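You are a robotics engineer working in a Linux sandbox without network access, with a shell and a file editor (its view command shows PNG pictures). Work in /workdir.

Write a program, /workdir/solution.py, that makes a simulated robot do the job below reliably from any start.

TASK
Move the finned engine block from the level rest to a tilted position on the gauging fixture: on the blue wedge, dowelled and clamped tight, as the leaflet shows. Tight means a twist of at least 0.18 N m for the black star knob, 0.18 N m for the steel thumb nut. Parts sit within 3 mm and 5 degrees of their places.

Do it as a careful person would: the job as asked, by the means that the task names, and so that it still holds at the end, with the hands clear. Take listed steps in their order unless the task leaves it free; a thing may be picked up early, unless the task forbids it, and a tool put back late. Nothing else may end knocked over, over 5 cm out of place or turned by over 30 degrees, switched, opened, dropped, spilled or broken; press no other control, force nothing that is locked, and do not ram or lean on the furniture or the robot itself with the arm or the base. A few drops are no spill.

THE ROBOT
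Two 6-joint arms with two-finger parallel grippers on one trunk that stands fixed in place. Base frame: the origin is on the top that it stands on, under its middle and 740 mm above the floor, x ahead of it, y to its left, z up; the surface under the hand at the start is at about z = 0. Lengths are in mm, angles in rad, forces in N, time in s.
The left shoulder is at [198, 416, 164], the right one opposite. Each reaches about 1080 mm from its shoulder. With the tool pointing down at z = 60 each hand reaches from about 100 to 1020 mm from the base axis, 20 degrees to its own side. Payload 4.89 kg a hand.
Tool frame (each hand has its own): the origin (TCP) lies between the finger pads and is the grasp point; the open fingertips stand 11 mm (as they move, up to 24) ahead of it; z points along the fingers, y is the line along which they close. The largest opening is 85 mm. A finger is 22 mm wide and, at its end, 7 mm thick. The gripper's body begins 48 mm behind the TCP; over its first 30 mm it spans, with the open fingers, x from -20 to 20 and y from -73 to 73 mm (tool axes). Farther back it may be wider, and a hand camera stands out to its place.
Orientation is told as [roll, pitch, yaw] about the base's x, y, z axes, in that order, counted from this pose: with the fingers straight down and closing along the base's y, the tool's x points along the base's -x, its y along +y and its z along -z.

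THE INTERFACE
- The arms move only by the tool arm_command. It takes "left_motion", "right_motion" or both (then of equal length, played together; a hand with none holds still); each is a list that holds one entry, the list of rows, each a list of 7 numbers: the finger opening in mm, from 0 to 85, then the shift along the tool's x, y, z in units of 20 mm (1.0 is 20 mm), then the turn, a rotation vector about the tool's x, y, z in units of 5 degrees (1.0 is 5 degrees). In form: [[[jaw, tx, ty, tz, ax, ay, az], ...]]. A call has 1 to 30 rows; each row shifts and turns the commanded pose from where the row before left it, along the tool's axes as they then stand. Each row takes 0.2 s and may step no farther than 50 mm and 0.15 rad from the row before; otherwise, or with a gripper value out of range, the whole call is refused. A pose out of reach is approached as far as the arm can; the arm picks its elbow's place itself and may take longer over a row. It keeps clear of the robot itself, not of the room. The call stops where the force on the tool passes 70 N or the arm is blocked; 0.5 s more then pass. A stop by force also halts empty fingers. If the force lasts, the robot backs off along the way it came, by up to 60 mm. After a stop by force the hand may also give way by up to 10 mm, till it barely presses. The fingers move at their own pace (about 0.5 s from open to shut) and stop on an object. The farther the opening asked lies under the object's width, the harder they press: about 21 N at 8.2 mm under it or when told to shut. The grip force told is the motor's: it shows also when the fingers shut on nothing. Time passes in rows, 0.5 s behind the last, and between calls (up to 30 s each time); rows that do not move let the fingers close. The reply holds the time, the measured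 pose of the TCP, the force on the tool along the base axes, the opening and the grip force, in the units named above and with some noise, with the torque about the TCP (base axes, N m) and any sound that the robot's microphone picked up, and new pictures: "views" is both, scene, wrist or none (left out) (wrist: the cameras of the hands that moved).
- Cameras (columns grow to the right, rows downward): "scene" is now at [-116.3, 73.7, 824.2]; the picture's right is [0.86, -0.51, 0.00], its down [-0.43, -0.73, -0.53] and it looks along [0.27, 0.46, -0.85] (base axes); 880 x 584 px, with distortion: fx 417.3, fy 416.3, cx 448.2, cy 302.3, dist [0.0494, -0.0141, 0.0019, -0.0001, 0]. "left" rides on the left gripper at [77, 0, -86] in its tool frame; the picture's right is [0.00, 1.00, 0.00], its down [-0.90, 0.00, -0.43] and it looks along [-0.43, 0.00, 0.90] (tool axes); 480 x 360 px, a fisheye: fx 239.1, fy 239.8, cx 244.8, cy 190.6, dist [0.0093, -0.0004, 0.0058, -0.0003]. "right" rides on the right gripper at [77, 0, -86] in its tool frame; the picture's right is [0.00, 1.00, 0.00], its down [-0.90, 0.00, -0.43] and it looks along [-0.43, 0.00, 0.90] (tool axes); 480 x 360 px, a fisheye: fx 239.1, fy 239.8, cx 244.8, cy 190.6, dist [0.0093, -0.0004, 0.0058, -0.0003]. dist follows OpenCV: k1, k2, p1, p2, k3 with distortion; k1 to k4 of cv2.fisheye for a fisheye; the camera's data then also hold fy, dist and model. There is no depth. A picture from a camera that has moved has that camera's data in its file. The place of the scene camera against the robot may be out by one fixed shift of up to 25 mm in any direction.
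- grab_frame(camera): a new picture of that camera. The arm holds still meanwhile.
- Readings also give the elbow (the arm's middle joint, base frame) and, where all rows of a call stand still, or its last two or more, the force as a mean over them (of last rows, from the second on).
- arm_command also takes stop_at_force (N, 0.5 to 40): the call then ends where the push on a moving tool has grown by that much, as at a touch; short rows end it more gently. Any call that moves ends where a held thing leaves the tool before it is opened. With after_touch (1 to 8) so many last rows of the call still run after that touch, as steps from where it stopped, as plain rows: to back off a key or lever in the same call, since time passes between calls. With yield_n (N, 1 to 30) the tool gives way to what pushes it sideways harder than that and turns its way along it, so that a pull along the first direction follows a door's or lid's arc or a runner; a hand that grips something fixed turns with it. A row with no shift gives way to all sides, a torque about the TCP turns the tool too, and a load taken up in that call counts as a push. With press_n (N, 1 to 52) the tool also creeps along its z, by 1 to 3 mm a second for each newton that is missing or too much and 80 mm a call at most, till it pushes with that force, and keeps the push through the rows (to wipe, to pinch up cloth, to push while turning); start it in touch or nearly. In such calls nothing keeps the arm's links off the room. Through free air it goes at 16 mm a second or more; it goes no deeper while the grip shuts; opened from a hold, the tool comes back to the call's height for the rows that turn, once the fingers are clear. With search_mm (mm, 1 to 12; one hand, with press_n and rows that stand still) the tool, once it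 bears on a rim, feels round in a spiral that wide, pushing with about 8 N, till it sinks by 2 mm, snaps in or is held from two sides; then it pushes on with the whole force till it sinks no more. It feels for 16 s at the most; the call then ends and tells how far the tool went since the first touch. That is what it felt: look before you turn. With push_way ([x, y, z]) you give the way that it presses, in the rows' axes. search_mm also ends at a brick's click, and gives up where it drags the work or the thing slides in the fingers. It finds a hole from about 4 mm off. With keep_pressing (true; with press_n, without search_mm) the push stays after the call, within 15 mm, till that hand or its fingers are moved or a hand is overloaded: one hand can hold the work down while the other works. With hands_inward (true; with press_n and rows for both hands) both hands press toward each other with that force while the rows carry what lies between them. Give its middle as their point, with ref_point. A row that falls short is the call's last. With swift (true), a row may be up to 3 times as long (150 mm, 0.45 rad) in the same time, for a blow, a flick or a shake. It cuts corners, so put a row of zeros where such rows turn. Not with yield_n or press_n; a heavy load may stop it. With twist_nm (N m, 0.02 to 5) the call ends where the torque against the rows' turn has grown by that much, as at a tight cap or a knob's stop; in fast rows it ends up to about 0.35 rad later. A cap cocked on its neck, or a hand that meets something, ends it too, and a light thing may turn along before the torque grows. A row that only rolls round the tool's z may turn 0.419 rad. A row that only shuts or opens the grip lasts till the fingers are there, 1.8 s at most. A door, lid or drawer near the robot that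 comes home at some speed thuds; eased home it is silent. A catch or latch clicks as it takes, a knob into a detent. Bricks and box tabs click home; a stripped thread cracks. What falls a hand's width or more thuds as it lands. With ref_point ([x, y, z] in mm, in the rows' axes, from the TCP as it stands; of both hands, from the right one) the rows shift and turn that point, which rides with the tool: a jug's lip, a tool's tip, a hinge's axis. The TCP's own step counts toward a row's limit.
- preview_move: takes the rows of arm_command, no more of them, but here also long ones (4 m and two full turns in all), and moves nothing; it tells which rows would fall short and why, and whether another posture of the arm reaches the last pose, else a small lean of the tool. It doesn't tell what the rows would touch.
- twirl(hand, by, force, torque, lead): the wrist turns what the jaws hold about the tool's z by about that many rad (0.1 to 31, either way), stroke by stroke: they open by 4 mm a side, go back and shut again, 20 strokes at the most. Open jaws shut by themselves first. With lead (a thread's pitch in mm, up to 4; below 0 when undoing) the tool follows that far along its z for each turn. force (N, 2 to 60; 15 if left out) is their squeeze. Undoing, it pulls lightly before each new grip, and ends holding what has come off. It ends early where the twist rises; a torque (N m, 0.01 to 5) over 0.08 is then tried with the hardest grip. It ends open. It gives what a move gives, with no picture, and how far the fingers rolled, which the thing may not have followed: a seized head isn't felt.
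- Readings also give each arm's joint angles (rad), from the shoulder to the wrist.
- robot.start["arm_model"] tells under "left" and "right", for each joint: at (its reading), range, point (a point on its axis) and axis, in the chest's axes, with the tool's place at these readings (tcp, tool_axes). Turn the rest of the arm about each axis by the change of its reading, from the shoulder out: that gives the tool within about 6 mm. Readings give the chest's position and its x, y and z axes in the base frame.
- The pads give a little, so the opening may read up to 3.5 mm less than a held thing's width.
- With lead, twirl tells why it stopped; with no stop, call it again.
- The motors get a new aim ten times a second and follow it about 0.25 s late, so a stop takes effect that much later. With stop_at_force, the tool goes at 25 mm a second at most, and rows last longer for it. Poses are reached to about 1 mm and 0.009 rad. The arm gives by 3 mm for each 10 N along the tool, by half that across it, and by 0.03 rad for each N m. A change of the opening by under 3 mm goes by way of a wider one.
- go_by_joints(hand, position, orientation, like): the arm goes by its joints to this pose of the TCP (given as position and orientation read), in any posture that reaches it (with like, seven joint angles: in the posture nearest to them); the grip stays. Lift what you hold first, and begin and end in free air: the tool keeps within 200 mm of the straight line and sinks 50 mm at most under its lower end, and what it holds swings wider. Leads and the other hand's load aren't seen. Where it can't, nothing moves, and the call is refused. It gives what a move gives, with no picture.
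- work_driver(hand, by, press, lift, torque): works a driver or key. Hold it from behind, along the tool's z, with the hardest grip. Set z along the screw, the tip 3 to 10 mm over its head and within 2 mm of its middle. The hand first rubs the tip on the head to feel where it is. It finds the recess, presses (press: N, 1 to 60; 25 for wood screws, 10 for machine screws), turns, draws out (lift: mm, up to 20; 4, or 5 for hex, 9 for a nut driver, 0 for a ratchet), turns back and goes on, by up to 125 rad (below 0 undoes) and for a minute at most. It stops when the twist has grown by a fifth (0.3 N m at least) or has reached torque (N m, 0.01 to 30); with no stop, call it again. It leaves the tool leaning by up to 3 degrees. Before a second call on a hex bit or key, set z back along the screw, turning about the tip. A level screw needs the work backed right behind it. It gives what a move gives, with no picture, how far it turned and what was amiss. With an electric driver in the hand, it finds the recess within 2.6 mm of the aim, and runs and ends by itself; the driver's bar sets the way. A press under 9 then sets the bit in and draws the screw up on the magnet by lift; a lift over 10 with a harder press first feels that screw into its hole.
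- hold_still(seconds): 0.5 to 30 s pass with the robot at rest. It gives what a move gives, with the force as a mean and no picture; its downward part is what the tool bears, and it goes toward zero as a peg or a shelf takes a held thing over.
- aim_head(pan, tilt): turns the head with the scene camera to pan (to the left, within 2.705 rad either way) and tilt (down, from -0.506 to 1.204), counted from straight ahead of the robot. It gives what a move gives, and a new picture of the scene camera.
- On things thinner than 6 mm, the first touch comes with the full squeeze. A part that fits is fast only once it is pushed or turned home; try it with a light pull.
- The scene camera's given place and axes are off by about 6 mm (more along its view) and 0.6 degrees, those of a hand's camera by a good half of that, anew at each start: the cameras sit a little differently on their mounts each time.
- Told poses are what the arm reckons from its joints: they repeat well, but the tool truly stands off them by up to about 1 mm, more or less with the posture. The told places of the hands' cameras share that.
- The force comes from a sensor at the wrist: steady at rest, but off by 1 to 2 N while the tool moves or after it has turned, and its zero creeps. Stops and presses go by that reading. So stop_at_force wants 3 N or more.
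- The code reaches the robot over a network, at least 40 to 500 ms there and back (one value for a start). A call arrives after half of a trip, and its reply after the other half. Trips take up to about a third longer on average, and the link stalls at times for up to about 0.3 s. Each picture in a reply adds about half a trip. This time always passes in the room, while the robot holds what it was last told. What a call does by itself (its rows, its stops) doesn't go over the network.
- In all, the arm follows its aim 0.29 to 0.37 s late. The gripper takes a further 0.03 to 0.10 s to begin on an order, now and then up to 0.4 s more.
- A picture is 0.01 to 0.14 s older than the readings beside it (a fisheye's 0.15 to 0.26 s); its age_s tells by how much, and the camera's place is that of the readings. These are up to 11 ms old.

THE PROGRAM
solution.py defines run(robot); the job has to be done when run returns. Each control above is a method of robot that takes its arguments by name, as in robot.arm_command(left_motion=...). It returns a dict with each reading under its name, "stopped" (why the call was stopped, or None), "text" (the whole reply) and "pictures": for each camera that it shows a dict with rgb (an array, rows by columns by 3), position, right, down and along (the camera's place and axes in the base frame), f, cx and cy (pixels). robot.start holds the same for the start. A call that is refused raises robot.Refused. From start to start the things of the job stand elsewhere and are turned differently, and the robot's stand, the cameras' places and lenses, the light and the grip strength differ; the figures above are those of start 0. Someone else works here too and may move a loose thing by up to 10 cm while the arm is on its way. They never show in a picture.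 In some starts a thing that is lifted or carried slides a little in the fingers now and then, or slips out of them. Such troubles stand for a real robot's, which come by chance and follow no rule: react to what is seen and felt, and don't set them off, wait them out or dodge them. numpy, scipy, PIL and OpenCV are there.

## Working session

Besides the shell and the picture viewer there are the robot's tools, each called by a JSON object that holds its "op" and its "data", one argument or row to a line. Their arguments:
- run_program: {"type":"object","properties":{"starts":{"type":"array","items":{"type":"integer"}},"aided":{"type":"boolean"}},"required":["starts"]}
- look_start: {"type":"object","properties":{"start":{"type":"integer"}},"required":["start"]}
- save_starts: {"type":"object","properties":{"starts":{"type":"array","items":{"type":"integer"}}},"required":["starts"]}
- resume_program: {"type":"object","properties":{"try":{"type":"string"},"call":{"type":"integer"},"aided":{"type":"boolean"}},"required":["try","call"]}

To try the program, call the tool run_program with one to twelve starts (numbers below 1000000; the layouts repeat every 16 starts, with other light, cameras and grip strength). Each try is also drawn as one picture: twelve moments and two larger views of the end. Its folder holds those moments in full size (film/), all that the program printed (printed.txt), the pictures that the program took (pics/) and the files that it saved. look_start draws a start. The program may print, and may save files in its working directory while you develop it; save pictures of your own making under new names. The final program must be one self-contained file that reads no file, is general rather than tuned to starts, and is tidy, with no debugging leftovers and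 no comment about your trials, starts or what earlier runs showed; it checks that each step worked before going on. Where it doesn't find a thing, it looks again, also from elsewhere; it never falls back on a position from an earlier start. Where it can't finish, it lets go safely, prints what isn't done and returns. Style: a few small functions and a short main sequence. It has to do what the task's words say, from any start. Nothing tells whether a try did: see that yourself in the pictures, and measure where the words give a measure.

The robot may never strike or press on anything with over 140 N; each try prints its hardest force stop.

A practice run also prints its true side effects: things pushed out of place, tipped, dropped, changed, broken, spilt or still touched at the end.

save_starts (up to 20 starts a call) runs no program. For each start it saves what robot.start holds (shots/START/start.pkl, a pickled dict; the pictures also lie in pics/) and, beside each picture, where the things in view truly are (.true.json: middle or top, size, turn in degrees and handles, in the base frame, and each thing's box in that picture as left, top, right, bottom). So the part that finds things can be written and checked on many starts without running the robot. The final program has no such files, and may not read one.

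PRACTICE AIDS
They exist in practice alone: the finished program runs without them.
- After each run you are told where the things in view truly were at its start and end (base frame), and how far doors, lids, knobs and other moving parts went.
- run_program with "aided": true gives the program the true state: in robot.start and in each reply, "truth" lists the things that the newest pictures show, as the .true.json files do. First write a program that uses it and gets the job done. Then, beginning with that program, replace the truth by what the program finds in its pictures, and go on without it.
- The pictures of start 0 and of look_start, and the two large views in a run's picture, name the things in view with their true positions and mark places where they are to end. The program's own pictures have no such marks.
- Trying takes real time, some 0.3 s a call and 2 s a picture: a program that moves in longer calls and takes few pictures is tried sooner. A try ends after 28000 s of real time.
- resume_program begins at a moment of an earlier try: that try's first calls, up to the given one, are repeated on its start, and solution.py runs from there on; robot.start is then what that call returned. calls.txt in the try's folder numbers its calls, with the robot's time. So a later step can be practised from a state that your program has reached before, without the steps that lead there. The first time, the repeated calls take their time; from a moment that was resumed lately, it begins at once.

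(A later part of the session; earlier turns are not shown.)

```bash
cd /workdir; cat src/a_shapes.py src/b_arm.py
```

```text
"""Set the finned engine block up on the blue wedge of the gauging fixture.

Lengths are in mm and angles in degrees, but for joint angles (rad). Poses are 4 x 4 matrices.
"""
from contextlib import suppress
from copy import copy
from dataclasses import dataclass, field
from itertools import product

import cv2
import numpy as np
from numpy.linalg import inv, norm
from scipy.ndimage import distance_transform_edt, map_coordinates
from scipy.spatial.transform import Rotation

# ---------------------------------------------------------------- poses

EYE = np.eye(4)
DOWN = np.diag([-1.0, 1.0, -1.0, 1.0])
UP = np.array([0.0, 0.0, 1.0])


class Trouble(Exception):
    """A step did not work."""


def frame(x=0, y=0, z=0, rx=0, ry=0, rz=0):
    """The pose with this shift and this rotation vector."""
    pose = np.eye(4)
    pose[:3, :3] = Rotation.from_rotvec([rx, ry, rz], degrees=True).as_matrix()
    pose[:3, 3] = x, y, z
    return pose


def numbers(pose):
    """The shift and rotation vector of a pose."""
    return np.r_[pose[:3, 3], Rotation.from_matrix(pose[:3, :3]).as_rotvec(degrees=True)]


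def put(pose, points):
    return points @ pose[..., :3, :3].swapaxes(-1, -2) + pose[..., None, :3, 3]


def unit(vectors):
    return vectors / (norm(vectors, axis=-1, keepdims=True) + 1e-12)


def angle(a, b):
    return np.degrees(np.arccos(np.clip(unit(a) @ unit(b), -1, 1)))


def shifted(pose, shift):
    return frame(*shift) @ pose


def line(start, end, mm=20, degrees=6):
    """Evenly spaced poses from just after start up to end."""
    step = numbers(inv(start) @ end)
    count = int(max(norm(step[:3]) / mm, norm(step[3:]) / degrees)) + 1
    return np.array([start @ frame(*step * k / count) for k in range(1, count + 1)])


# ---------------------------------------------------------------- shapes

def ring(radius, z, x=0, y=0, corners=20):
    turn = np.linspace(0, 2 * np.pi, corners, endpoint=False)
    radius = radius * 2 / (1 + np.cos(np.pi / corners))
    return np.c_[x + radius * np.cos(turn), y + radius * np.sin(turn), np.full(corners, z)]


def oblong(x0, x1, half, z, y=0):
    return np.array([[x0, y - half, z], [x1, y - half, z], [x1, y + half, z], [x0, y + half, z]], float)


class Shape:
    """Convex solids, and points on the edges that a camera sees of them."""

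    def __init__(self):
        self.solids, self.corners = [], []
        self.edges = np.zeros((0, 14))

    def edge(self, a, b, normal, other, sharp):
        """Each row: a point, its tangent, the two faces' normals, whether it shows off the outline, and its weight."""
        count = max(1, round(norm(b - a) / 3))
        points = a + (b - a) * (np.arange(count)[:, None] + 0.5) / count
        rest = np.tile(np.r_[unit(b - a), normal, other, sharp, norm(b - a) / count / 3], (count, 1))
        self.edges = np.vstack([self.edges, np.c_[points, rest]])

    def mark(self, outline, at=EYE, facing=1):
        """A hole's rim or a label's border on a face that looks along z."""
        outline, normal = put(at, outline), facing * at[:3, 2]
        for a, b in zip(outline, np.roll(outline, -1, 0)):
            self.edge(a, b, normal, normal, True)

    def solid(self, low, high, at=EYE, rims="ss", sides=True):
        """The solid between two anticlockwise outlines; each rim is sharp (s), rounded (r) or unseen (-)."""
        low, high = put(at, low), put(at, high)
        walls = unit(np.cross(np.roll(low, -1, 0) - low, high - low))
        lids = [sign * unit(np.cross(o[1] - o[0], o[2] - o[1])) for sign, o in ((-1, low), (1, high))]
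        normals = np.vstack([walls, *lids])
        self.solids.append(np.c_[normals, -(normals * np.vstack([low, low[0], high[0]])).sum(1)])
        self.corners.append(np.vstack([low, high]))
        for i, wall in enumerate(walls):
            for outline, lid, rim in zip((low, high), lids, rims):
                if rim != "-":
                    self.edge(outline[i], outline[(i + 1) % len(low)], wall, lid, rim == "s")
            if sides:
                self.edge(low[i], high[i], wall, walls[i - 1], wall @ walls[i - 1] < 0.7)

    def box(self, x0, x1, half, z0, z1, **how):
        self.solid(oblong(x0, x1, half, z0), oblong(x0, x1, half, z1), **how)

    def drum(self, radius, z0, z1, x=0, y=0, **how):
        self.solid(ring(radius, z0, x, y), ring(radius, z1, x, y), **how)

    def pin(self, radius, z0, z1, tip_radius, z2, x=0, at=EYE):
        self.drum(radius, z0, z1, x, at=at, rims="sr")
        self.solid(ring(radius, z1, x), ring(tip_radius, z2, x), at, rims="-s")

    def middle(self):
        corners = np.vstack(self.corners)
        return (corners.min(0) + corners.max(0)) / 2

    def balls(self, pose):
        points = put(pose, self.edges[::4, :3])
        return np.c_[points, np.ones(len(points))]

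    def distance(self, points, within):
        """How far points are from the solids at least, told only up to `within`."""
        result = np.full(len(points), float(within))
        for planes, corners in zip(self.solids, self.corners):
            outside = norm(points - np.clip(points, corners.min(0), corners.max(0)), axis=1)
            near = outside < result
            gap = (points[near] @ planes[:, :3].T + planes[:, 3]).max(1)
            result[near] = np.minimum(result[near], np.maximum(gap, outside[near]))
        return result


PLATE_TOP, PAD_TOP, STUD_X, STUD_TOP = 16, 24, 160, 37
FACE = frame(70, 0, 44, ry=20)
DOWEL_X, LONG_STUD, BLOCK_TOP = 39, 99.5, 78


def fixture_shape():
    """The origin is on the table under the TILT pin; x runs toward the stud."""
    shape = Shape()
    shape.box(-180, 220, 60, 0, PLATE_TOP - 1.5, rims="-r")
    shape.box(-178.5, 218.5, 58.5, 0, PLATE_TOP, rims="--", sides=False)
    shape.box(-155, -55, 28, PLATE_TOP, PAD_TOP)
    shape.pin(6, PLATE_TOP, 29.5, 3, 36)
    shape.pin(4, PLATE_TOP, STUD_TOP - 1, 3, STUD_TOP, STUD_X)
    for x in (-66, -144):
        shape.pin(6, PAD_TOP, 31.5, 3, 38, x)
    for x in (-166, 206):
        for y in (-46, 46):
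            shape.mark(ring(8, PLATE_TOP + 1, x, y))
            shape.drum(6, PLATE_TOP, PLATE_TOP + 6, x, y, rims="--", sides=False)
    shape.mark(oblong(44.3, 95, 6.3, PLATE_TOP, -45.8))
    shape.mark(oblong(-127.7, -80.7, 6.3, PLATE_TOP, -45.8))
    return shape


def wedge_shape(face):
    """The origin is at the foot of the large hole; x runs toward the small one."""
    shape = Shape()
    shape.box(-12.5, 176, 28, 0, 8)
    shape.box(-54, 54, 28, -14, 0, at=face, rims="rs")
    shape.solid(oblong(16, 107, 28, 8), put(face, oblong(-53, 53, 28, -14)), rims="--", sides=False)
    shape.pin(4, 0, LONG_STUD - 1, 3, LONG_STUD, at=face)
    shape.mark(ring(6.4, 8))
    shape.mark(ring(4.5, 8, STUD_X))
    for x in (-DOWEL_X, DOWEL_X):
        shape.mark(ring(6.3, 0, x), face)
    return shape


def block_shape():
    shape = Shape()
    quarter = np.radians(np.linspace(0, 90, 5))
    corner = np.c_[17.2 + 10.6 * np.cos(quarter), 17.2 + 10.6 * np.sin(quarter), 0 * quarter]
    fin = np.vstack([put(frame(rz=turn), corner) for turn in range(0, 360, 90)])
    shape.box(-50, 50, 28, 0, 10)
    shape.box(-27.5, 27.5, 24.5, 10, 36)
    shape.solid(fin + 39 * UP, fin + BLOCK_TOP * UP, rims="-s")
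    shape.mark(ring(19.4, BLOCK_TOP))
    shape.mark(ring(19.4, 0), facing=-1)
    for side in (-1, 1):
        shape.mark(ring(6.4, 10, side * DOWEL_X))
        shape.mark(ring(6.4, 0, side * DOWEL_X), facing=-1)
        shape.mark(ring(7.6, 27), frame(z=23.5, rx=90 * side))
        for y in (-20.6, 20.6):
            shape.mark(ring(2.4, BLOCK_TOP, side * 20.6, y, 10))
    return shape


def collar_shape(boss, shoulder, radius, height, hole):
    """A bored round on a boss, as the thumb nut and the clamp disc are."""
    shape = Shape()
    shape.drum(boss, 0, shoulder, rims="s-")
    shape.drum(radius, shoulder, height)
    shape.mark(ring(hole, height))
    shape.mark(ring(hole, 0), facing=-1)
    return shape


def knob_shape():
    shape = Shape()
    star = ring(1, 0, corners=24) * np.tile([16.6, 18, 20.1, 18], 6)[:, None]
    shape.drum(9.5, 0, 12, rims="s-")
    shape.solid(0.93 * star + 12 * UP, star + 22.2 * UP, rims="sr")
    shape.solid(star + 22.2 * UP, 0.88 * star + 25.4 * UP, rims="-s")
    shape.mark(ring(4, 0), facing=-1)
    return shape


def dowel_shape(radius=5.65, tip=4.5, x=0, y=0):
    shape = Shape()
    shape.drum(radius, 3, 33, x, y, rims="rr")
    shape.solid(ring(radius, 33, x, y), ring(tip, 36, x, y), rims="-s")
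    shape.solid(ring(tip, 0, x, y), ring(radius, 3, x, y), rims="s-")
    return shape


def holder_shape():
    shape = Shape()
    shape.box(-45, 45, 17, 0, 16)
    for x in (-23, 23):
        shape.mark(ring(6.4, 16, x))
    return shape


def leaflet_shape():
    shape = Shape()
    shape.solid(oblong(-96, 96, 210, 0), oblong(43, 47, 210, 265))
    return shape


# ---------------------------------------------------------------- the arm's geometry

SHOULDER = np.array([60.0, 420.0, 164.0])
UPPER_ARM, FOREARM, WRIST_SIDE, WRIST_AHEAD, WRIST_TO_TCP = 425.0, 392.2, 133.8, 100.0, 242.1
JOINT_LOW = np.array([-2.6, -0.85, 0.38, 0.0, 0.35, -2.95])
JOINT_HIGH = np.array([2.0, 1.5, 2.74, 4.0, 2.8, 2.95])
FOLDED = np.array([-0.55, 1.3, 0.75, np.pi / 2])
PARKED = np.r_[1, FOLDED, 0]
MIRROR = np.diag([1.0, -1.0, 1.0, 1.0])
HEAD_POLE = (np.array([[-60.0, 0, 0]]), np.array([[-60.0, 0, 900]]), 52)
HAND_HULL = np.array([[0, y, -7, 28] for y in (-42, 0, 42)] + [[0, y, -50, 24] for y in (-66, -22, 22, 66)]
                     + [[74, 0, -107, 36], [37, 0, -107, 36], [-35, 0, -97, 30], [0, 0, -91, 65], [0, 0, -142, 65]], float)


def dot(a, b):
    return (a * b).sum(-1, keepdims=True)


def arm_plane(swing):
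    """The level unit vectors along the arm and toward the side that its links are set off to."""
    ahead = np.concatenate([np.cos(swing), -np.sin(swing), 0 * swing], -1)
    return ahead, np.cross(ahead, UP)


def joints_for(tcp):
    """The left arm's six joint angles for an array of poses; nan where out of reach."""
    x, z = tcp[..., :3, 0], tcp[..., :3, 2]
    wrist = tcp[..., :3, 3] - WRIST_TO_TCP * z - SHOULDER
    with np.errstate(invalid="ignore"):
        offset = np.arcsin(WRIST_SIDE / norm(wrist[..., :2], axis=-1, keepdims=True))
        swing = -np.arctan2(wrist[..., 1:2], wrist[..., :1]) - offset
        ahead, side = arm_plane(swing)
        pitch = np.arctan2(-dot(z, ahead), -z[..., 2:])
        link = np.cos(pitch) * ahead - np.sin(pitch) * UP
        out, high = dot(wrist - WRIST_AHEAD * link, ahead), dot(wrist - WRIST_AHEAD * link, UP)
        elbow = np.arccos((out ** 2 + high ** 2 - UPPER_ARM ** 2 - FOREARM ** 2) / (2 * UPPER_ARM * FOREARM))
        lift = np.arctan2(out, high) - np.arctan2(FOREARM * np.sin(elbow), UPPER_ARM + FOREARM * np.cos(elbow))
        roll = np.arctan2(dot(np.cross(link, x), z), -dot(link, x))
        return np.concatenate([swing, lift, elbow, lift + elbow - pitch, np.arccos(dot(z, side)), roll], -1)


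def skeleton(joints):
    """The TCP poses for an array of joint angles, with the sideways axis, the elbow and the first wrist joint."""
    swing, lift, bend, tip, tilt, roll = np.split(joints, 6, -1)
    ahead, side = arm_plane(swing)
    elbow = SHOULDER + UPPER_ARM * (np.sin(lift) * ahead + np.cos(lift) * UP)
    wrist = elbow + FOREARM * (np.sin(lift + bend) * ahead + np.cos(lift + bend) * UP)
    link = np.cos(lift + bend - tip) * ahead - np.sin(lift + bend - tip) * UP
    z = np.sin(tilt) * np.cross(link, side) + np.cos(tilt) * side
    x = np.sin(roll) * np.cross(z, link) - np.cos(roll) * link
    tcp = np.tile(EYE, (len(joints), 1, 1))
    place = wrist + WRIST_SIDE * side + WRIST_AHEAD * link + WRIST_TO_TCP * z
    tcp[:, :3] = np.stack([x, np.cross(z, x), z, place], -1)
    return tcp, side, elbow, wrist


def fingertip(opening):
    """How far the fingertips stand ahead of the TCP."""
    return np.sqrt(57.15 ** 2 - (opening / 2 - 4.9) ** 2) - 32.5


def hand_balls(opening):
    """Balls (x, y, z, radius) that fill the gripper and its camera."""
    tip, half = fingertip(opening), opening / 2
    finger = [[x, half + 3.5, tip - back, 3.6] for x in (-7.8, 0, 7.8) for back in (3.3, 10, 17, 24, 31)]
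    finger += [[x, half + 8, tip - back, 5] for x in (-5, 5) for back in (10, 19, 28)]
    for x in (-9, 9):
        finger += [[x, half + 10, tip - 44, 11], [x, half + 22, tip - 45, 9], [x, half + 23, tip - 57, 12],
                   [x, half / 2 + 41, tip / 2 - 60, 12], [x, half / 3 + 51, -65, 9], [0, 30, -75, 22]]
    body = [[0, 0, -68, 20], [0, 0, -105, 40], [0, 0, -140, 42], [0, 0, -190, 45], [0, 0, -242, 58],
            [80, 0, -96, 24], [50, 0, -112, 18], [-38, 0, -96, 15]]
    box = [[-48, y, z, 6] for y in (-11, 0, 11) for z in (-84, -93, -102, -111)]
    return np.vstack([finger, np.array(finger) * [1, -1, 1, 1], body, box])


def carried(tcp, balls):
    """Balls given in the tool's frame, at each of an array of poses."""
    return np.dstack([put(tcp, balls[:, :3]), np.tile(balls[:, 3], (len(tcp), 1))])


def strung(start, end, radius, count):
    """Balls along a link, at each of an array of poses."""
    centres = np.linspace(start, end, count, axis=1)
    return np.dstack([centres, np.full(centres.shape[:2], radius)])


def links(joints):
    """The arm's links as (start, end, radius), from its foot to its hand, for an array of joint angles."""
    tcp, side, elbow, wrist = skeleton(joints)
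    shoulder, hand = SHOULDER + 0 * side, put(tcp, np.array([[0, 0, -WRIST_TO_TCP], [20, 0, -50]]))
    return [(shoulder * [1, 1, 0], shoulder + 17 * UP, 75), (shoulder, shoulder + 158 * side, 60),
            (shoulder + 138 * side, elbow + 138 * side, 52), (elbow, wrist, 50),
            (wrist, wrist + WRIST_SIDE * side, 58), (hand[:, 0], hand[:, 1], 85)]


SWINGS = np.linspace(JOINT_HIGH[0], JOINT_LOW[0], 116)
HOUSING = strung(*links(np.outer(SWINGS, np.eye(6)[0]))[1], 9)


def link_gap(balls, obstacles):
    """The least distance of the balls from the links, at each pose."""
    gaps = []
    for start, end, radius in obstacles:
        along, away = (end - start)[:, None], balls[..., :3] - start[:, None]
        nearest = along * np.clip(dot(away, along) / dot(along, along), 0, 1)
        gaps.append((norm(away - nearest, axis=-1) - balls[..., 3] - radius).min(1))
    return np.min(gaps, 0)


def room_gap(balls, things):
    """The least distance of the balls from the things, at each pose."""
    centres, radii = balls[..., :3].reshape(-1, 3), balls[..., 3].ravel()
    gaps = np.full(len(radii), 25.0)
    for shape, pose in things:
        gaps = np.minimum(gaps, shape.distance(put(inv(pose), centres), 90) - radii)
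    return gaps.reshape(balls.shape[:2]).min(1)


def joint_path(stations):
    """Poses, half a row apart, along straight lines in joint space through the stations."""
    path = []
    for start, end in zip(stations, stations[1:]):
        coarse = skeleton(np.linspace(start, end, 9))[0]
        steps = np.array([numbers(inv(a) @ b) for a, b in zip(coarse, coarse[1:])])
        count = int(8 * max(norm(steps[:, :3], axis=1).max() / 35, norm(steps[:, 3:], axis=1).max() / 7.5)) + 1
        path.append(skeleton(np.linspace(start, end, 2 * count + 1)[1:])[0])
    return np.concatenate(path)


def detours(start, goal):
    """Lists of joint angles to go by way of, from the most direct to the most roundabout."""
    yield []
    raised = [[frame(z=max(0, height - end[2, 3])) @ end for end in (start, goal)] for height in (80, 130, 180, 240, 320)]
    for ends in raised:
        outward = [frame(*90 * unit((end[:3, 3] - SHOULDER) * [1, 1, 0])) @ end for end in ends]
        high, far = joints_for(np.array(ends)), joints_for(np.array(outward))
        yield from (high, far, [high[0], *far, high[1]])
    for high in joints_for(np.array(raised)):
        yield [high[0], *(np.r_[end[0], FOLDED, end[5]] for end in high), high[1]]


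# ---------------------------------------------------------------- moving

class Hand:
    """One of the robot's arms, with its latest readings. The right one is reckoned as the left one's mirror image."""

    def __init__(self, robot, side):
        self.robot, self.side, self.jaw, self.other = robot, side, 85.0, None
        self.flip = EYE if side == "left" else MIRROR
        self.read(robot.start)

    def read(self, reply):
        self.reply, self.stopped = reply, reply.get("stopped")
        self.tcp = frame(*reply[self.side + "_position"])
        self.tcp[:3, :3] = Rotation.from_euler("xyz", reply[self.side + "_orientation"]).as_matrix() @ DOWN[:3, :3]
        self.opening = reply[self.side + "_opening"]

    def joints(self):
        return np.delete(self.reply[self.side + "_joint angles"], 2)

    def mirrored(self, poses):
        return self.flip @ poses @ self.flip

    def balls(self):
        """Balls that fill the arm as it stands, from its foot to its forearm."""
        return np.vstack([strung(*link, 8)[0] for link in links(self.joints()[None])[:4]]) * np.diag(self.flip)

    def housing_gap(self, poses, things):
        """The room that the shoulder's housing has while the arm swings round to each of an array of poses."""
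        gaps = np.minimum.accumulate(room_gap(HOUSING * np.diag(self.flip), things))
        return np.interp(-joints_for(self.mirrored(poses))[:, 0], -SWINGS, gaps)

    def leeway(self, poses, opening, things, load=None):
        """The room to spare at each of an array of poses; negative where a pose can't be taken."""
        joints = joints_for(self.mirrored(poses))
        good = ((joints > JOINT_LOW) & (joints < JOINT_HIGH)).all(1)
        result = np.full(len(poses), -99.0)
        if not good.any():
            return result
        own, tcp, flip = links(joints[good]), poses[good], np.diag(self.flip)
        hand, hull = carried(tcp, hand_balls(opening)), carried(tcp, HAND_HULL)
        if load is not None:
            hand, hull = (np.hstack([balls, carried(tcp, load)]) for balls in (hand, hull))
        arm = np.hstack([strung(*link, count) for link, count in zip(own[2:5], (8, 7, 3))]) * flip
        other = [(a * [1, -1, 1], b * [1, -1, 1], radius) for a, b, radius in links(self.other.joints()[None])]
        result[good] = np.min([link_gap(np.hstack([hull * flip, strung(*own[4][:2], 66, 3)[:, :2]]), own[:3]) - 10,
                               link_gap(np.hstack([hull, arm]) * flip, [*other, HEAD_POLE]) - 10,
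                               room_gap(hand, things), room_gap(arm, things) - 4, 5 * self.housing_gap(tcp, things) - 10,
                               np.where((hand[..., 2] - hand[..., 3]).min(1) > 1.5, 25, -1)], 0)
        return result

    def route(self, goal, things, load=None):
        """A way to the pose that keeps well clear, else one no tighter than its ends; None if there is none."""
        ends, ways = np.array([self.tcp, goal]), []
        given = self.leeway(ends, self.opening, things, load) - 2
        first, last = joints_for(self.mirrored(ends))
        for detour in detours(*self.mirrored(ends)):
            stations = np.array([first, *detour, last])
            if np.isfinite(stations).all():
                path = self.mirrored(joint_path(stations))
                room = self.leeway(path, self.opening, things, load)
                wanted = (given + 0.15 * norm(path[:, None, :3, 3] - ends[:, :3, 3], axis=2)).min(1).clip(-6, 15)
                if (room > wanted).all():
                    return path[1::2]
                if room.min() > max(given.min(), -6):
                    ways.append(((wanted - room).max(), path[1::2]))
        return min(ways, key=lambda way: way[0])[1] if ways else None

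    def play(self, poses, jaws=None, start=None, **options):
        """Go through the poses, one row each; tells whether nothing stopped the hand."""
        steps = [numbers(inv(a) @ b) for a, b in zip([self.tcp if start is None else start, *poses], poses)]
        rows = [[float(jaw), *(step[:3] / 20).tolist(), *(step[3:] / 5).tolist()]
                for jaw, step in zip(jaws or [self.jaw] * len(steps), steps)]
        for first in range(0, len(rows), 30):
            try:
                self.read(self.robot.arm_command(**{self.side + "_motion": [rows[first:first + 30]]}, **options))
            except self.robot.Refused as refusal:
                raise Trouble(f"a move was refused: {refusal}") from None
            if self.stopped:
                return False
        return True

    def slide(self, goal, mm=20, degrees=6, **options):
        return self.play(line(self.tcp, goal, mm, degrees), **options)

    def press(self, up, force, **options):
        """Push against `up` for a moment."""
        self.play([self.tcp] * 3, press_n=force, push_way=(-up @ self.tcp[:3, :3]).tolist(), **options)

    def twist(self, seat):
        """The torque (N m) that the tool meets about the seat's z."""
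        lever = (self.tcp - seat)[:3, 3] / 1000
        return (self.reply[self.side + "_moment"] + np.cross(lever, self.reply[self.side + "_ft_force"])) @ seat[:3, 2]

    def holds(self):
        return self.jaw == 0 and self.opening > 3

    def fold(self):
        """Fold the arm up from a free place; this also brings an elbow that hangs down to the top."""
        for _ in range(4):
            if abs(self.joints() - PARKED).max() < 0.1:
                return
            self.play(self.mirrored(joint_path([self.joints(), PARKED]))[1::2])
        raise Trouble(f"the {self.side} arm does not fold up")

    def set_jaw(self, opening):
        self.jaw = float(np.clip(opening, 0, 85))
        self.play([self.tcp])

    def snap(self):
        return self.robot.grab_frame(camera=self.side)["pictures"][self.side]
```

```bash
cd /workdir; cat src/c_fit.py src/d_parts.py src/e_find.py
```

```text
# ---------------------------------------------------------------- measuring in pictures

class View:
    """A picture of the hand camera. `mount` is the camera's pose on the tool: first as told, later as measured."""

    mount = None

    def __init__(self, picture, tcp, opening, arms):
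        self.picture, self.tcp = picture, tcp
        self.opening = opening  #D
        told = frame(*picture["position"])
        told[:3, :3] = Rotation.from_matrix(np.transpose([picture[k] for k in ("right", "down", "along")])).as_matrix()
        self.told_mount = inv(tcp) @ told
        if View.mount is None:
            View.mount = self.told_mount
        self.image = np.log(cv2.GaussianBlur(picture["rgb"].astype(np.float32), (0, 0), 0.6) + 25)
        slope = (cv2.Sobel(self.image, -1, 1, 0) + 1j * cv2.Sobel(self.image, -1, 0, 1)) / 8
        grain = (slope ** 2).sum(2) / ((abs(slope) ** 2).sum(2) + 0.05 ** 2)
        self.grain = cv2.GaussianBlur(grain.real, (0, 0), 1) + 1j * cv2.GaussianBlur(grain.imag, (0, 0), 1)
        self.tint = cv2.blur(self.image[..., ::2] - self.image[..., 1:2], (3, 3))
        self.free = np.zeros(self.image.shape[:2], np.uint8)
        cv2.circle(self.free, (round(picture["cx"]), round(picture["cy"])), 262, 1, -1)
        for piece in finger_pieces(opening):
            cv2.fillConvexPoly(self.free, cv2.convexHull(self.project(put(tcp, piece)).round().astype(np.int32)), 0)
        for *centre, radius in arms:
            ray = np.array(centre) - told[:3, 3]
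            if angle(ray, told[:3, 2]) < 75 and norm(ray) > 1.2 * radius:
                pixel = self.project(np.array([centre]))[0].round().astype(int)
                cv2.circle(self.free, pixel, int(1.1 * picture["f"] * np.arcsin(radius / norm(ray))), 0, -1)
        self.free = cv2.erode(self.free, np.ones((5, 5), np.uint8), borderValue=0)

    def camera(self):
        return self.tcp @ self.mount

    def project(self, points, nudge=EYE):
        x, y, z = put(inv(self.camera() @ nudge).astype(points.dtype), points).T
        radius, lens = np.hypot(x, y) + 1e-6, self.picture
        slant = np.minimum(np.arctan2(radius, z), 1.5)
        scale = slant * np.polyval(np.float32([*lens["dist"][::-1], 1]), slant ** 2) / radius
        return np.c_[lens["f"] * scale * x + lens["cx"], lens["fy"] * scale * y + lens["cy"]]

    def outline(self, shape, pose, others=()):
        """The shape's edge points that are in view, their pixels, the edges' normals there, and their weights."""
        eye = self.camera()[:3, 3]
        rays = put(inv(pose), eye[None]) - shape.edges[:, :3]
        one, two = (dot(rays, shape.edges[:, k:k + 3])[:, 0] > 0 for k in (6, 9))
        edges = shape.edges[np.where(shape.edges[:, 12] > 0, one | two, one != two)]
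        points = put(pose, edges[:, :3])
        pixels, onward = np.split(self.project(np.vstack([points, put(pose, edges[:, :3] + 0.05 * edges[:, 3:6])])), 2)
        seen = (sample(self.free, pixels) > 0) & ~hidden(points, eye, [(shape, pose), *others])
        return edges[seen, :3], pixels[seen], unit(onward - pixels)[seen, ::-1] * [1, -1], edges[seen, 13]

    def without(self, things):
        """A copy in which the edges of these things are blotted out."""
        view = copy(self)
        view.free = self.free.copy()
        for thing in things:
            for pixel in self.outline(*thing)[1].round().astype(int):
                cv2.circle(view.free, pixel, 2, 0, -1)
        return view


def sample(image, pixels):
    """The picture's values at an array of (column, row)."""
    column, row = (np.clip(pixels[..., k] + 0.5, 0, image.shape[1 - k] - 1).astype(int) for k in (0, 1))
    return image[row, column]


def finger_pieces(opening):
    """Clouds of points whose hulls cover the fingers and the palm in the hand camera's picture."""
    tip, half = fingertip(opening), opening / 2
    pad = [(11, half, tip), (11, half + 8, tip), (11, half, tip - 38), (8, half + 15, tip - 22), (8, half + 15, tip - 38)]
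    knuckle = [(20, half + 1, tip - 37), (20, half + 30, tip - 41), (20, 5, -62), (20, 22, -62)]
    link = [(14, half + 12, tip - 41), (14, half + 34, tip - 43), (14, half / 2 + 58, -58), (14, half / 2 + 50, -75), (14, 22, -70)]
    palm = [(22, -40, -55), (22, 40, -55), (22, 40, -90), (22, -40, -90)]
    return [np.vstack([np.array(piece) * [1, side, 1], np.array(piece) * [-1, side, 1]])
            for piece in (pad, knuckle, link, palm) for side in (-1, 1)]


def hidden(points, eye, things):
    """Which points lie behind one of the things, seen from the eye."""
    result = np.zeros(len(points), bool)
    for shape, pose in things:
        local = put(inv(pose), np.vstack([points, eye]))
        for planes in shape.solids:
            side = local @ planes[:, :3].T + planes[:, 3] + 0.3
            near, far = side[:-1], side[-1]
            crossing = near / (near - far + 1e-9)
            enters = np.where(near > 0, np.where(far > 0, 2, crossing), 0).max(1)
            leaves = np.where((near <= 0) & (far > 0), crossing, 1).min(1)
            result |= enters < leaves
    return result


def centre(shape, pose):
    return put(pose, shape.middle()[None])[0]


def match_edges(view, shape, pose, others, reach):
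    """The shape's edge points in view, the picture's edges next to them, their normals, strengths and weights."""
    points, pixels, normals, weights = view.outline(shape, pose, others)
    if not len(points):
        return points, pixels, normals, weights, weights
    tangents = normals[:, ::-1] * [-1, 1]
    offsets = np.arange(-reach - 1, reach + 1.01, 0.5)
    across = pixels[:, None] + offsets[:, None] * normals[:, None]
    profile = sum(cv2.remap(view.image, np.float32(across + k * tangents[:, None]), None, cv2.INTER_CUBIC) for k in (-1, 0, 1))
    slope = norm(profile[:, 2:] - profile[:, :-2], axis=2) / 3
    before, middle, after = slope[:, :-2], slope[:, 1:-1], slope[:, 2:]
    peaks = middle * (middle >= before) * (middle >= after)
    best = np.arange(len(points)), (np.sqrt(peaks) * np.exp(-0.5 * (offsets[2:-2] / reach) ** 2)).argmax(1)
    bend = np.minimum(before[best] - 2 * middle[best] + after[best], -1e-6)
    shift = offsets[2:-2][best[1]] + np.clip(0.25 * (before[best] - after[best]) / bend, -0.5, 0.5)
    return points, pixels + shift[:, None] * normals, normals, weights * np.clip(peaks[best] / 0.07 - 0.25, 0, 1), weights


def fit(shape, pose, views, spread, others=(), pivot=None, reaches=(6, 4, 3, 2, 1.5), calibrate=False):
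    """Fit a shape's edges to the pictures; returns the pose and the share of its edges that were found there.

    `spread` tells how far it may be out along and about the axes of `pivot` (the base's, at its middle). Blur may
    make it look a little wider or narrower than it is. With `calibrate`, the camera's mount is fitted too.
    """
    middle = shape.middle()
    pivot = frame(*centre(shape, pose)) if pivot is None else pivot
    scale = np.r_[spread, 0.4, (6, 6, 6, 0.5, 0.5, 0.5) if calibrate else ()]
    guess = np.zeros(len(scale))

    def placed(guess):
        values = guess * scale
        return pivot @ frame(*values[:6]) @ inv(pivot) @ pose, values[6], frame(*values[7:])

    def misses(guess):
        moved, growth, nudge = placed(guess)
        return np.concatenate([
            dot(view.project(put(moved, points + growth * unit(points - middle) * [1, 1, 0]), nudge) - found, normals)[:, 0]
            for view, (points, found, normals, *_) in zip(views, matches)])

    for reach in reaches:
        matches = [match_edges(view, shape, placed(guess)[0], others, reach) for view in views]
        strength, miss = np.concatenate([match[3] for match in matches]), misses(guess)
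        slopes = np.transpose([(misses(guess + 1e-3 * one) - miss) / 1e-3 for one in np.eye(len(guess))])
        step = 0 * guess
        for tolerance in np.geomspace(reach, reach / 4, 8):
            weight = strength / (1 + ((miss + slopes @ step) / tolerance) ** 2) ** 2
            step = -np.linalg.solve(slopes.T * weight @ slopes + np.eye(len(guess)), slopes.T * weight @ miss + guess)
        guess = guess + step
        if calibrate:
            View.mount, guess[7:] = View.mount @ placed(guess)[2], 0
    return placed(guess)[0], strength @ (abs(misses(guess)) < 0.8) / max(sum(match[4].sum() for match in matches), 8)


# ---------------------------------------------------------------- the parts and their grips

GREY, BRASS, BLUE, RED = range(4)
ROUND = [frame(rz=turn) for turn in range(0, 360, 15)]
HALF_TURN = [EYE, frame(rz=180)]
LEANS = (0, 10, -10, 20, -20, 30, -30, 40, -40, 50, -50)


@dataclass(eq=False)
class Kind:
    """A sort of thing.

    It covers a circle `core` wide however it lies. `rests` are its ways to lie on a level surface, upright first;
    `turns` leave it the same and `spins` are the yaws at which it looks different. `width` lies between
    the fingers, `sink` is how far it slides onto its seat, and `thread` how far it is then screwed down,
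    with the fingertips `finger_height` over the seat. `grips` lists (cost, tool pose) for each width.
    """
    name: str
    shape: Shape
    colour: int = GREY
    core: float = 40
    rests: tuple = (EYE,)
    turns: tuple = (EYE,)
    spins: tuple = (0,)
    width: float = 0
    sink: float = 0
    thread: float = 0
    finger_height: float = 0
    grips: dict = field(default_factory=dict)

    def looks(self, pose):
        """The shape that pictures show: a lying dowel mirrors the bench in its sides, and only its top gleams."""
        return dowel_shape(2.7, 1.2, *4.5 * pose[2, :2]) if self is DOWEL and abs(pose[2, 2]) < 0.5 else self.shape

    def doubt(self):
        """By how much a wrong pose may happen to fit a picture better than the right one."""
        return 0.06 if self.core > 20 else 0.18

    def settle(self, guesses, leaning, views, others):
        """The pose that best fits the pictures, and its share; one that keeps the height and slope of a guess is preferred."""
        guesses = [guess @ frame(rz=spin) for guess in guesses for spin in (self.spins if guess[2, 2] ** 2 > 0.8 and self.thread else [0])]
        level = [fit(self.looks(guess), guess, views, (4, 4, 0.5, 0.1, 0.1, 8), others) for guess in guesses]
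        loose = [fit(self.looks(pose), pose, views, (4, 4, 4, 6, 6, 6), others) for pose in [*next(zip(*level)), *leaning]]
        return max(level + [(pose, share - self.doubt()) for pose, share in loose], key=lambda one: one[1])

    def add_grips(self, axis, low, reach, leans=LEANS, cost=0, width=None):
        """Add grips that close along the y of `axis` and lean about it.

        The pads end `low` up its z and reach at most `reach` across it.
        """
        width = width or self.width
        for lean in leans:
            half = 11 * np.sqrt(2) * np.sin(np.radians(45 + abs(lean)))
            pad = axis @ frame(np.sign(lean) * max(0, half - reach), 0, low + half, ry=lean)
            tool = pad @ DOWN @ frame(z=11 - fingertip(width))
            self.grips.setdefault(width, []).append((cost + (lean / 18) ** 2 + (lean < 0), tool))


@dataclass(eq=False)
class Part:
    """A thing, with its last known pose in the base frame; `seat` is its place in its support's frame.

    `guesses` are the poses to try first in pictures. While it is in the fingers, `held` is its pose in the tool's frame.
    """
    kind: Kind
    support: "Part" = None
    seat: np.ndarray = None
    pose: np.ndarray = None
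    held: np.ndarray = None
    guesses: list = field(default_factory=list)
    fitted: bool = False
    tight: bool = False


def resting(shape, **turn):
    """The pose in which a shape, so turned, stands on the plane with its middle over the origin."""
    pose = frame(**turn) @ frame(*-shape.middle())
    return frame(z=-put(pose, np.vstack(shape.corners))[:, 2].min()) @ pose


def round_kind(name, shape, tilts, turns=ROUND, **facts):
    return Kind(name, shape, rests=[resting(shape, ry=tilt) for tilt in tilts], turns=turns, **facts)


FIXTURE = Kind("fixture", fixture_shape())
LEAFLET = Kind("leaflet", leaflet_shape())
HOLDER = Kind("dowel holder", holder_shape(), core=20, spins=range(0, 180, 6))
RED_WEDGE = Kind("red wedge", wedge_shape(frame(70, 0, 36, ry=10)), RED, rests=(frame(-82),), spins=range(0, 360, 4))
WEDGE = Kind("blue wedge", wedge_shape(FACE), BLUE, rests=(frame(-82),), spins=range(0, 360, 4), width=8, sink=21)
NUT = round_kind("thumb nut", collar_shape(9, 5.6, 13.9, 18, 4.15), (0, 49, 90, 180),
                 core=10, width=29, sink=13, thread=8, finger_height=4)
DISC = round_kind("clamp disc", collar_shape(18.5, 6.4, 24.6, 15, 4.35), (0, 90, 180),
                  colour=BRASS, core=10, width=49.5, sink=26.5)
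KNOB = round_kind("star knob", knob_shape(), (0, 53.4, 90, 180), ROUND[::4],
                  core=16, spins=(0, 20, 40), width=38, sink=11.5, thread=8, finger_height=13)
DOWEL = round_kind("dowel", dowel_shape(), (0, 90), ROUND + [frame(z=36, rx=180) @ turn for turn in ROUND],
                   core=4, width=12, sink=12)
BLOCK = Kind("engine block", block_shape(), turns=HALF_TURN, spins=range(0, 180, 6), width=55.6, sink=LONG_STUD)
BLOCK.rests = [resting(BLOCK.shape, **turn) for turn in ({}, {"rx": 90}, {"ry": 72}, {"rx": 180})]
PLAINEST = [WEDGE, RED_WEDGE, DISC, BLOCK, HOLDER, NUT, KNOB, DOWEL]

for quarter in (90, -90):
    WEDGE.add_grips(FACE @ frame(rz=quarter), 51, 16, (20, -20, 30, -30))
for quarter in (0, 90):
    BLOCK.add_grips(frame(rz=quarter), 42, 16, LEANS + (60, -60, 70, -70, 90, -90))
BLOCK.add_grips(frame(z=BLOCK_TOP, rx=180), 58, 16, LEANS + (60, -60), cost=9)
DOWEL.add_grips(EYE, 21, 16)
DOWEL.add_grips(EYE, 14, 3.5, (50, -50, 60, -60, 70, -70, 90, -90))
KNOB.add_grips(frame(rz=90), 11, 12)
for collar, low, top in ((NUT, 5.5, 18), (DISC, 7, 15), (KNOB, 11, 25.4)):
    collar.add_grips(EYE, low, 11, cost=3 * (collar is KNOB))
    collar.add_grips(EYE, low - 4, 11, (70, -70, 90, -90))
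    collar.add_grips(frame(z=top, rx=180), 2.5, 11, cost=9)
for small, length in ((NUT, 18), (KNOB, 25.4), (DOWEL, 36)):
    for aside, low in product((0, -6, 6), (-3.5, -1)):
        small.add_grips(frame(z=length / 2, ry=-90) @ frame(0, aside, rz=-90), low, 16, [0], abs(aside) / 4 + low / 2, length)


# ---------------------------------------------------------------- finding things

CELL = 4
CELLS = np.stack(np.meshgrid(np.arange(-80.0, 800, CELL), np.arange(-480.0, 1240, CELL), 0, indexing="ij"), -1)[:, :, 0]
CEILING = np.clip(90 + 1.4 * (CELLS[..., 0] - 260), 90, 280)
WALL = 400
TINTS = np.array([[0.1, 0.08], [0.3, -0.5], [-0.11, 0.49], [0.78, 0.04]])
FEET = np.array([SHOULDER[:2], SHOULDER[:2] * [1, -1], HEAD_POLE[0][0, :2]])
FROM_FEET = (norm(CELLS[..., None, :2] - FEET, axis=-1) - (85, 120, 130)).min(-1)


class Clues:
    """What one picture shows that is neither bare bench nor a thing already recognised."""

    def __init__(self, view, bench_tint):
        tint = view.tint - bench_tint
        self.view, self.grain, self.open = view, view.grain.copy(), view.free > 0
        self.bare = self.open & (norm(tint, axis=2) < 0.06) & (abs(view.grain) < 0.2)
        self.colour = np.where(self.bare, -1, norm(tint[:, :, None] - TINTS, axis=3).argmin(2))

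    def silhouette(self, shape, pose):
        mask = np.zeros_like(self.view.free)
        for corners in shape.corners:
            rim = put(pose, np.linspace(corners, corners[:, None], 7).reshape(-1, 3) if len(corners) < 9 else corners)
            cv2.fillConvexPoly(mask, cv2.convexHull(self.view.project(rim).round().astype(np.int32)), 1)
        return mask

    def strike_out(self, shape, pose):
        mask = cv2.dilate(self.silhouette(shape, pose), np.ones((5, 5), np.uint8)) > 0
        self.grain[mask], self.open[mask] = 0, False

    def see_through(self, shape, pose):
        """Strike out only the edges and the plain top of a thing that others may stand on."""
        silhouette, brightness = self.silhouette(shape, pose), self.view.image.mean(2)
        inside = silhouette * self.view.free > 0
        if inside.any():
            self.colour[inside & (abs(brightness - np.median(brightness[inside])) < 0.2) & (abs(self.grain) < 0.2)] = -1
        mask = cv2.morphologyEx(silhouette, cv2.MORPH_GRADIENT, np.ones((5, 5), np.uint8))
        for pixel in self.view.outline(shape, pose)[1].round().astype(int):
            cv2.circle(mask, pixel, 3, 1, -1)
        self.grain[mask > 0], self.open[mask > 0] = 0, False

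    def agreement(self, shape, pose, shifts):
        """How well the picture's edges run along the shape's, for each small shift of it."""
        outline = self.view.outline(shape, pose)
        points, pixels, normals, weights = (column[::len(outline[0]) // 80 + 1] for column in outline)
        points = put(pose, points)
        slopes = self.view.project((points + np.eye(3)[:, None]).reshape(-1, 3)).reshape(3, -1) - pixels.ravel()
        moved = pixels + (shifts @ slopes).reshape(len(shifts), -1, 2)
        along = (sample(self.grain, moved) @ (weights * (normals @ [1, -1j]) ** 2)).real
        return along / np.maximum(sample(self.open, moved) @ weights, max(0.75 * weights.sum(), 8))


def commonest_tint(views):
    tints = np.vstack([view.tint[view.free > 0][::20] for view in views])
    middle = np.median(tints, 0)
    for _ in range(10):
        middle = tints[norm(tints - middle, axis=1) < 0.07].mean(0)
    return middle


def carve(clues):
    """How high things may stand over each cell: up to where some picture shows bare bench behind."""
    heights, taken = 0 * CEILING, CEILING > 0
    for z in range(4, 280, 8):
        for clue in clues:
            taken[taken] = ~sample(clue.bare, clue.view.project(np.float32(CELLS[taken] + z * UP)))
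        taken &= z < CEILING
        heights[taken] = z + 4
    return heights


def walled(heights):
    """Add a wall along the far end of the bare bench."""
    end = CELLS[(heights == 0).sum(1) > 60, 0, 0].max(initial=600)
    return np.where(CELLS[..., 0] > end - 40, WALL, heights)


def vote(clues, points, colours):
    """For a map of points, the share of the pictures that show something of these colours there."""
    seen = ayes = 0
    for clue in clues:
        pixels = clue.view.project(np.float32(points.reshape(-1, 3)))
        counts = sample(clue.open, pixels)
        seen, ayes = seen + counts, ayes + (counts & np.isin(sample(clue.colour, pixels), colours))
    return np.float32(ayes / np.maximum(seen, 1)).reshape(points.shape[:2])


def steepest(clues, point, count=4):
    """The pictures that show a point from the steepest."""
    clues = [clue for clue in clues if sample(clue.view.free, clue.view.project(point + ring(25, 0, corners=4))).all()]
    return sorted(clues, key=lambda clue: angle(clue.view.camera()[:3, 3] - point, UP))[:count]


def search(shape, attitudes, spots, clues):
    """For each patch of the spots and each attitude, the best score and pose; the best of all first."""
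    found = []
    while len(spots):
        close = norm(spots - spots[0], axis=1) < min(norm(clue.view.camera()[:3, 3] - spots[0]) for clue in clues) / 4
        patch, spots, middle = spots[close], spots[~close], spots[close].mean(0)
        near = steepest(clues, middle)
        for attitude in attitudes if near else ():
            scores = sum(clue.agreement(shape, frame(*middle) @ attitude, patch - middle) for clue in near) / max(len(near), 2)
            found.append((scores.max(), frame(*patch[scores.argmax()]) @ attitude))
    return sorted(found, key=lambda one: -one[0])


def tilts(degrees):
    return [frame(rx=degrees * np.cos(way), ry=degrees * np.sin(way)) for way in np.arange(8) * np.pi / 4]


def around(point, reach, step, lifts=(0,)):
    offsets = np.arange(-reach, reach + 1, step)
    return point + np.stack(np.meshgrid(offsets, offsets, lifts), -1).reshape(-1, 3)


def find_oblong(inside, outside, length, width):
    """The pose, up to a half turn, of the oblong that best covers `inside` and has `outside` round it."""
    size, best = int(norm(inside.shape)), (-np.inf, None)
    box = np.array([length, width]) // CELL // 2 * 2 + 1
    for yaw in np.arange(0, 180, 1.5):
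        place = frame(*np.array(inside.shape) / 2, rz=yaw) @ frame(-size / 2, -size / 2)
        within, without = (cv2.warpAffine(np.float32(mask.T), place[:2, [0, 1, 3]], (size, size), flags=cv2.WARP_INVERSE_MAP)
                           for mask in (inside, outside))
        rim = cv2.boxFilter(without, -1, box + 8, normalize=False) - cv2.boxFilter(without, -1, box, normalize=False)
        _, score, _, at = cv2.minMaxLoc(2 * cv2.blur(within, box) + rim / np.float32(np.prod(box + 8) - np.prod(box)))
        if score > best[0]:
            best = score, frame(*CELLS[0, 0] + CELL * (place @ frame(*at))[:3, 3], rz=yaw)
    return best[1]


def find_large(kind, oblong_pose, views, clues, **how):
    """Fit a large thing whose outline is roughly known; returns its pose and the share of its edges found."""
    attitudes = [frame(rz=numbers(oblong_pose)[5] + half + turn) @ resting(kind.shape) for half in (0, 180) for turn in (-2, 0, 2)]
    rough = search(kind.shape, attitudes, around(oblong_pose[:3, 3], 16, 2), clues)
    if not rough:
        raise Trouble(f"the {kind.name} is not in view")
    return fit(kind.shape, rough[0][1], views, (5, 5, 0.5, 0.1, 0.1, 1), reaches=(8, 6, 4, 3, 2, 1.5), **how)


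def small_places(clues, ground):
    """The cells away from the robot's feet and from things far larger than a part."""
    busy = np.uint8(cv2.blur(vote(clues, ground + 8 * UP, range(len(TINTS))), (3, 3)) > 0.4)
    large = cv2.dilate(cv2.erode(busy, np.ones((39, 39), np.uint8)), np.ones((43, 43), np.uint8))
    return (large == 0) & (FROM_FEET > 0)


def tilted(kind, poses, clues):
    """Search on from level poses, for a part that leans on something."""
    found = []
    for pose in poses:
        middle = centre(kind.shape, pose)
        attitudes = [wobble @ frame(*-middle) @ pose for wobble in tilts(11) + tilts(22)]
        spots = around(middle, *((15, 3) if kind.core > 20 else (8, 2)), (-6, -2, 2, 6, 10))
        found += [(score - kind.doubt() / 2, pose) for score, pose in search(kind.looks(pose), attitudes, spots, clues)]
    return sorted(found, key=lambda one: -one[0])


def find_part(kind, clues, ground, allowed, unlikely, may_lean):
    """The poses that a part may have at its likeliest place: one for each way to rest, and perhaps a leaning one."""
    found = []
    for rest in kind.rests:
        votes = vote(clues, ground + UP * min(25, centre(kind.shape, rest)[2]), [kind.colour])
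        spots = ground[allowed & (cv2.blur(votes, (int(kind.core / CELL),) * 2) > 0.55)]
        if kind.core < 20:
            spots = (spots[:, None] + around(0, 1, 2)).reshape(-1, 3)
        yaws = kind.spins if abs(rest[2, 2]) > 0.99 else range(0, 360, 10 if kind.core < 20 else 6)
        found.append(search(kind.looks(rest), [frame(rz=yaw) @ rest for yaw in yaws], spots, clues))
    starts = found[0][:8 if kind.core > 20 else 1] + [ones[0] for ones in found[1:] if ones]
    found.append(tilted(kind, [pose for _, pose in starts if may_lean], clues))
    places = [(score, centre(kind.shape, pose)) for ones in found for score, pose in ones]
    _, middle = max([(score - unlikely(middle), middle) for score, middle in places], key=lambda one: one[0], default=(0, 0))
    *level, leaning = [[pose for _, pose in ones if norm(centre(kind.shape, pose) - middle) < 25][:1] for ones in found]
    return sum(level, []) or leaning, leaning


class Relief:
    """Things of unknown shape, given by how high they stand over each cell."""

    solids = ()

    def __init__(self, heights):
        coarse = cv2.dilate(np.where((heights > 0) & (FROM_FEET > 20), heights, -1.0), np.ones((3, 3)))[::2, ::2]
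        self.gaps = distance_transform_edt(coarse[..., None] < np.arange(0, WALL, 2 * CELL), sampling=2 * CELL)

    def distance(self, points, within):
        return map_coordinates(self.gaps, (points - CELLS[0, 0]).T / (2 * CELL), order=1, mode="nearest").clip(0, within)


def footprints(things, margin):
    """Which cells lie under the things or within the margin of that."""
    mask = np.zeros(CEILING.shape, np.uint8)
    for shape, pose in things:
        corners = (put(pose, np.vstack(shape.corners)) - CELLS[0, 0]) / CELL
        cv2.fillConvexPoly(mask, cv2.convexHull(corners[:, 1::-1].round().astype(np.int32)), 1)
    return cv2.distanceTransform(1 - mask, cv2.DIST_L2, 5) * CELL <= margin
```

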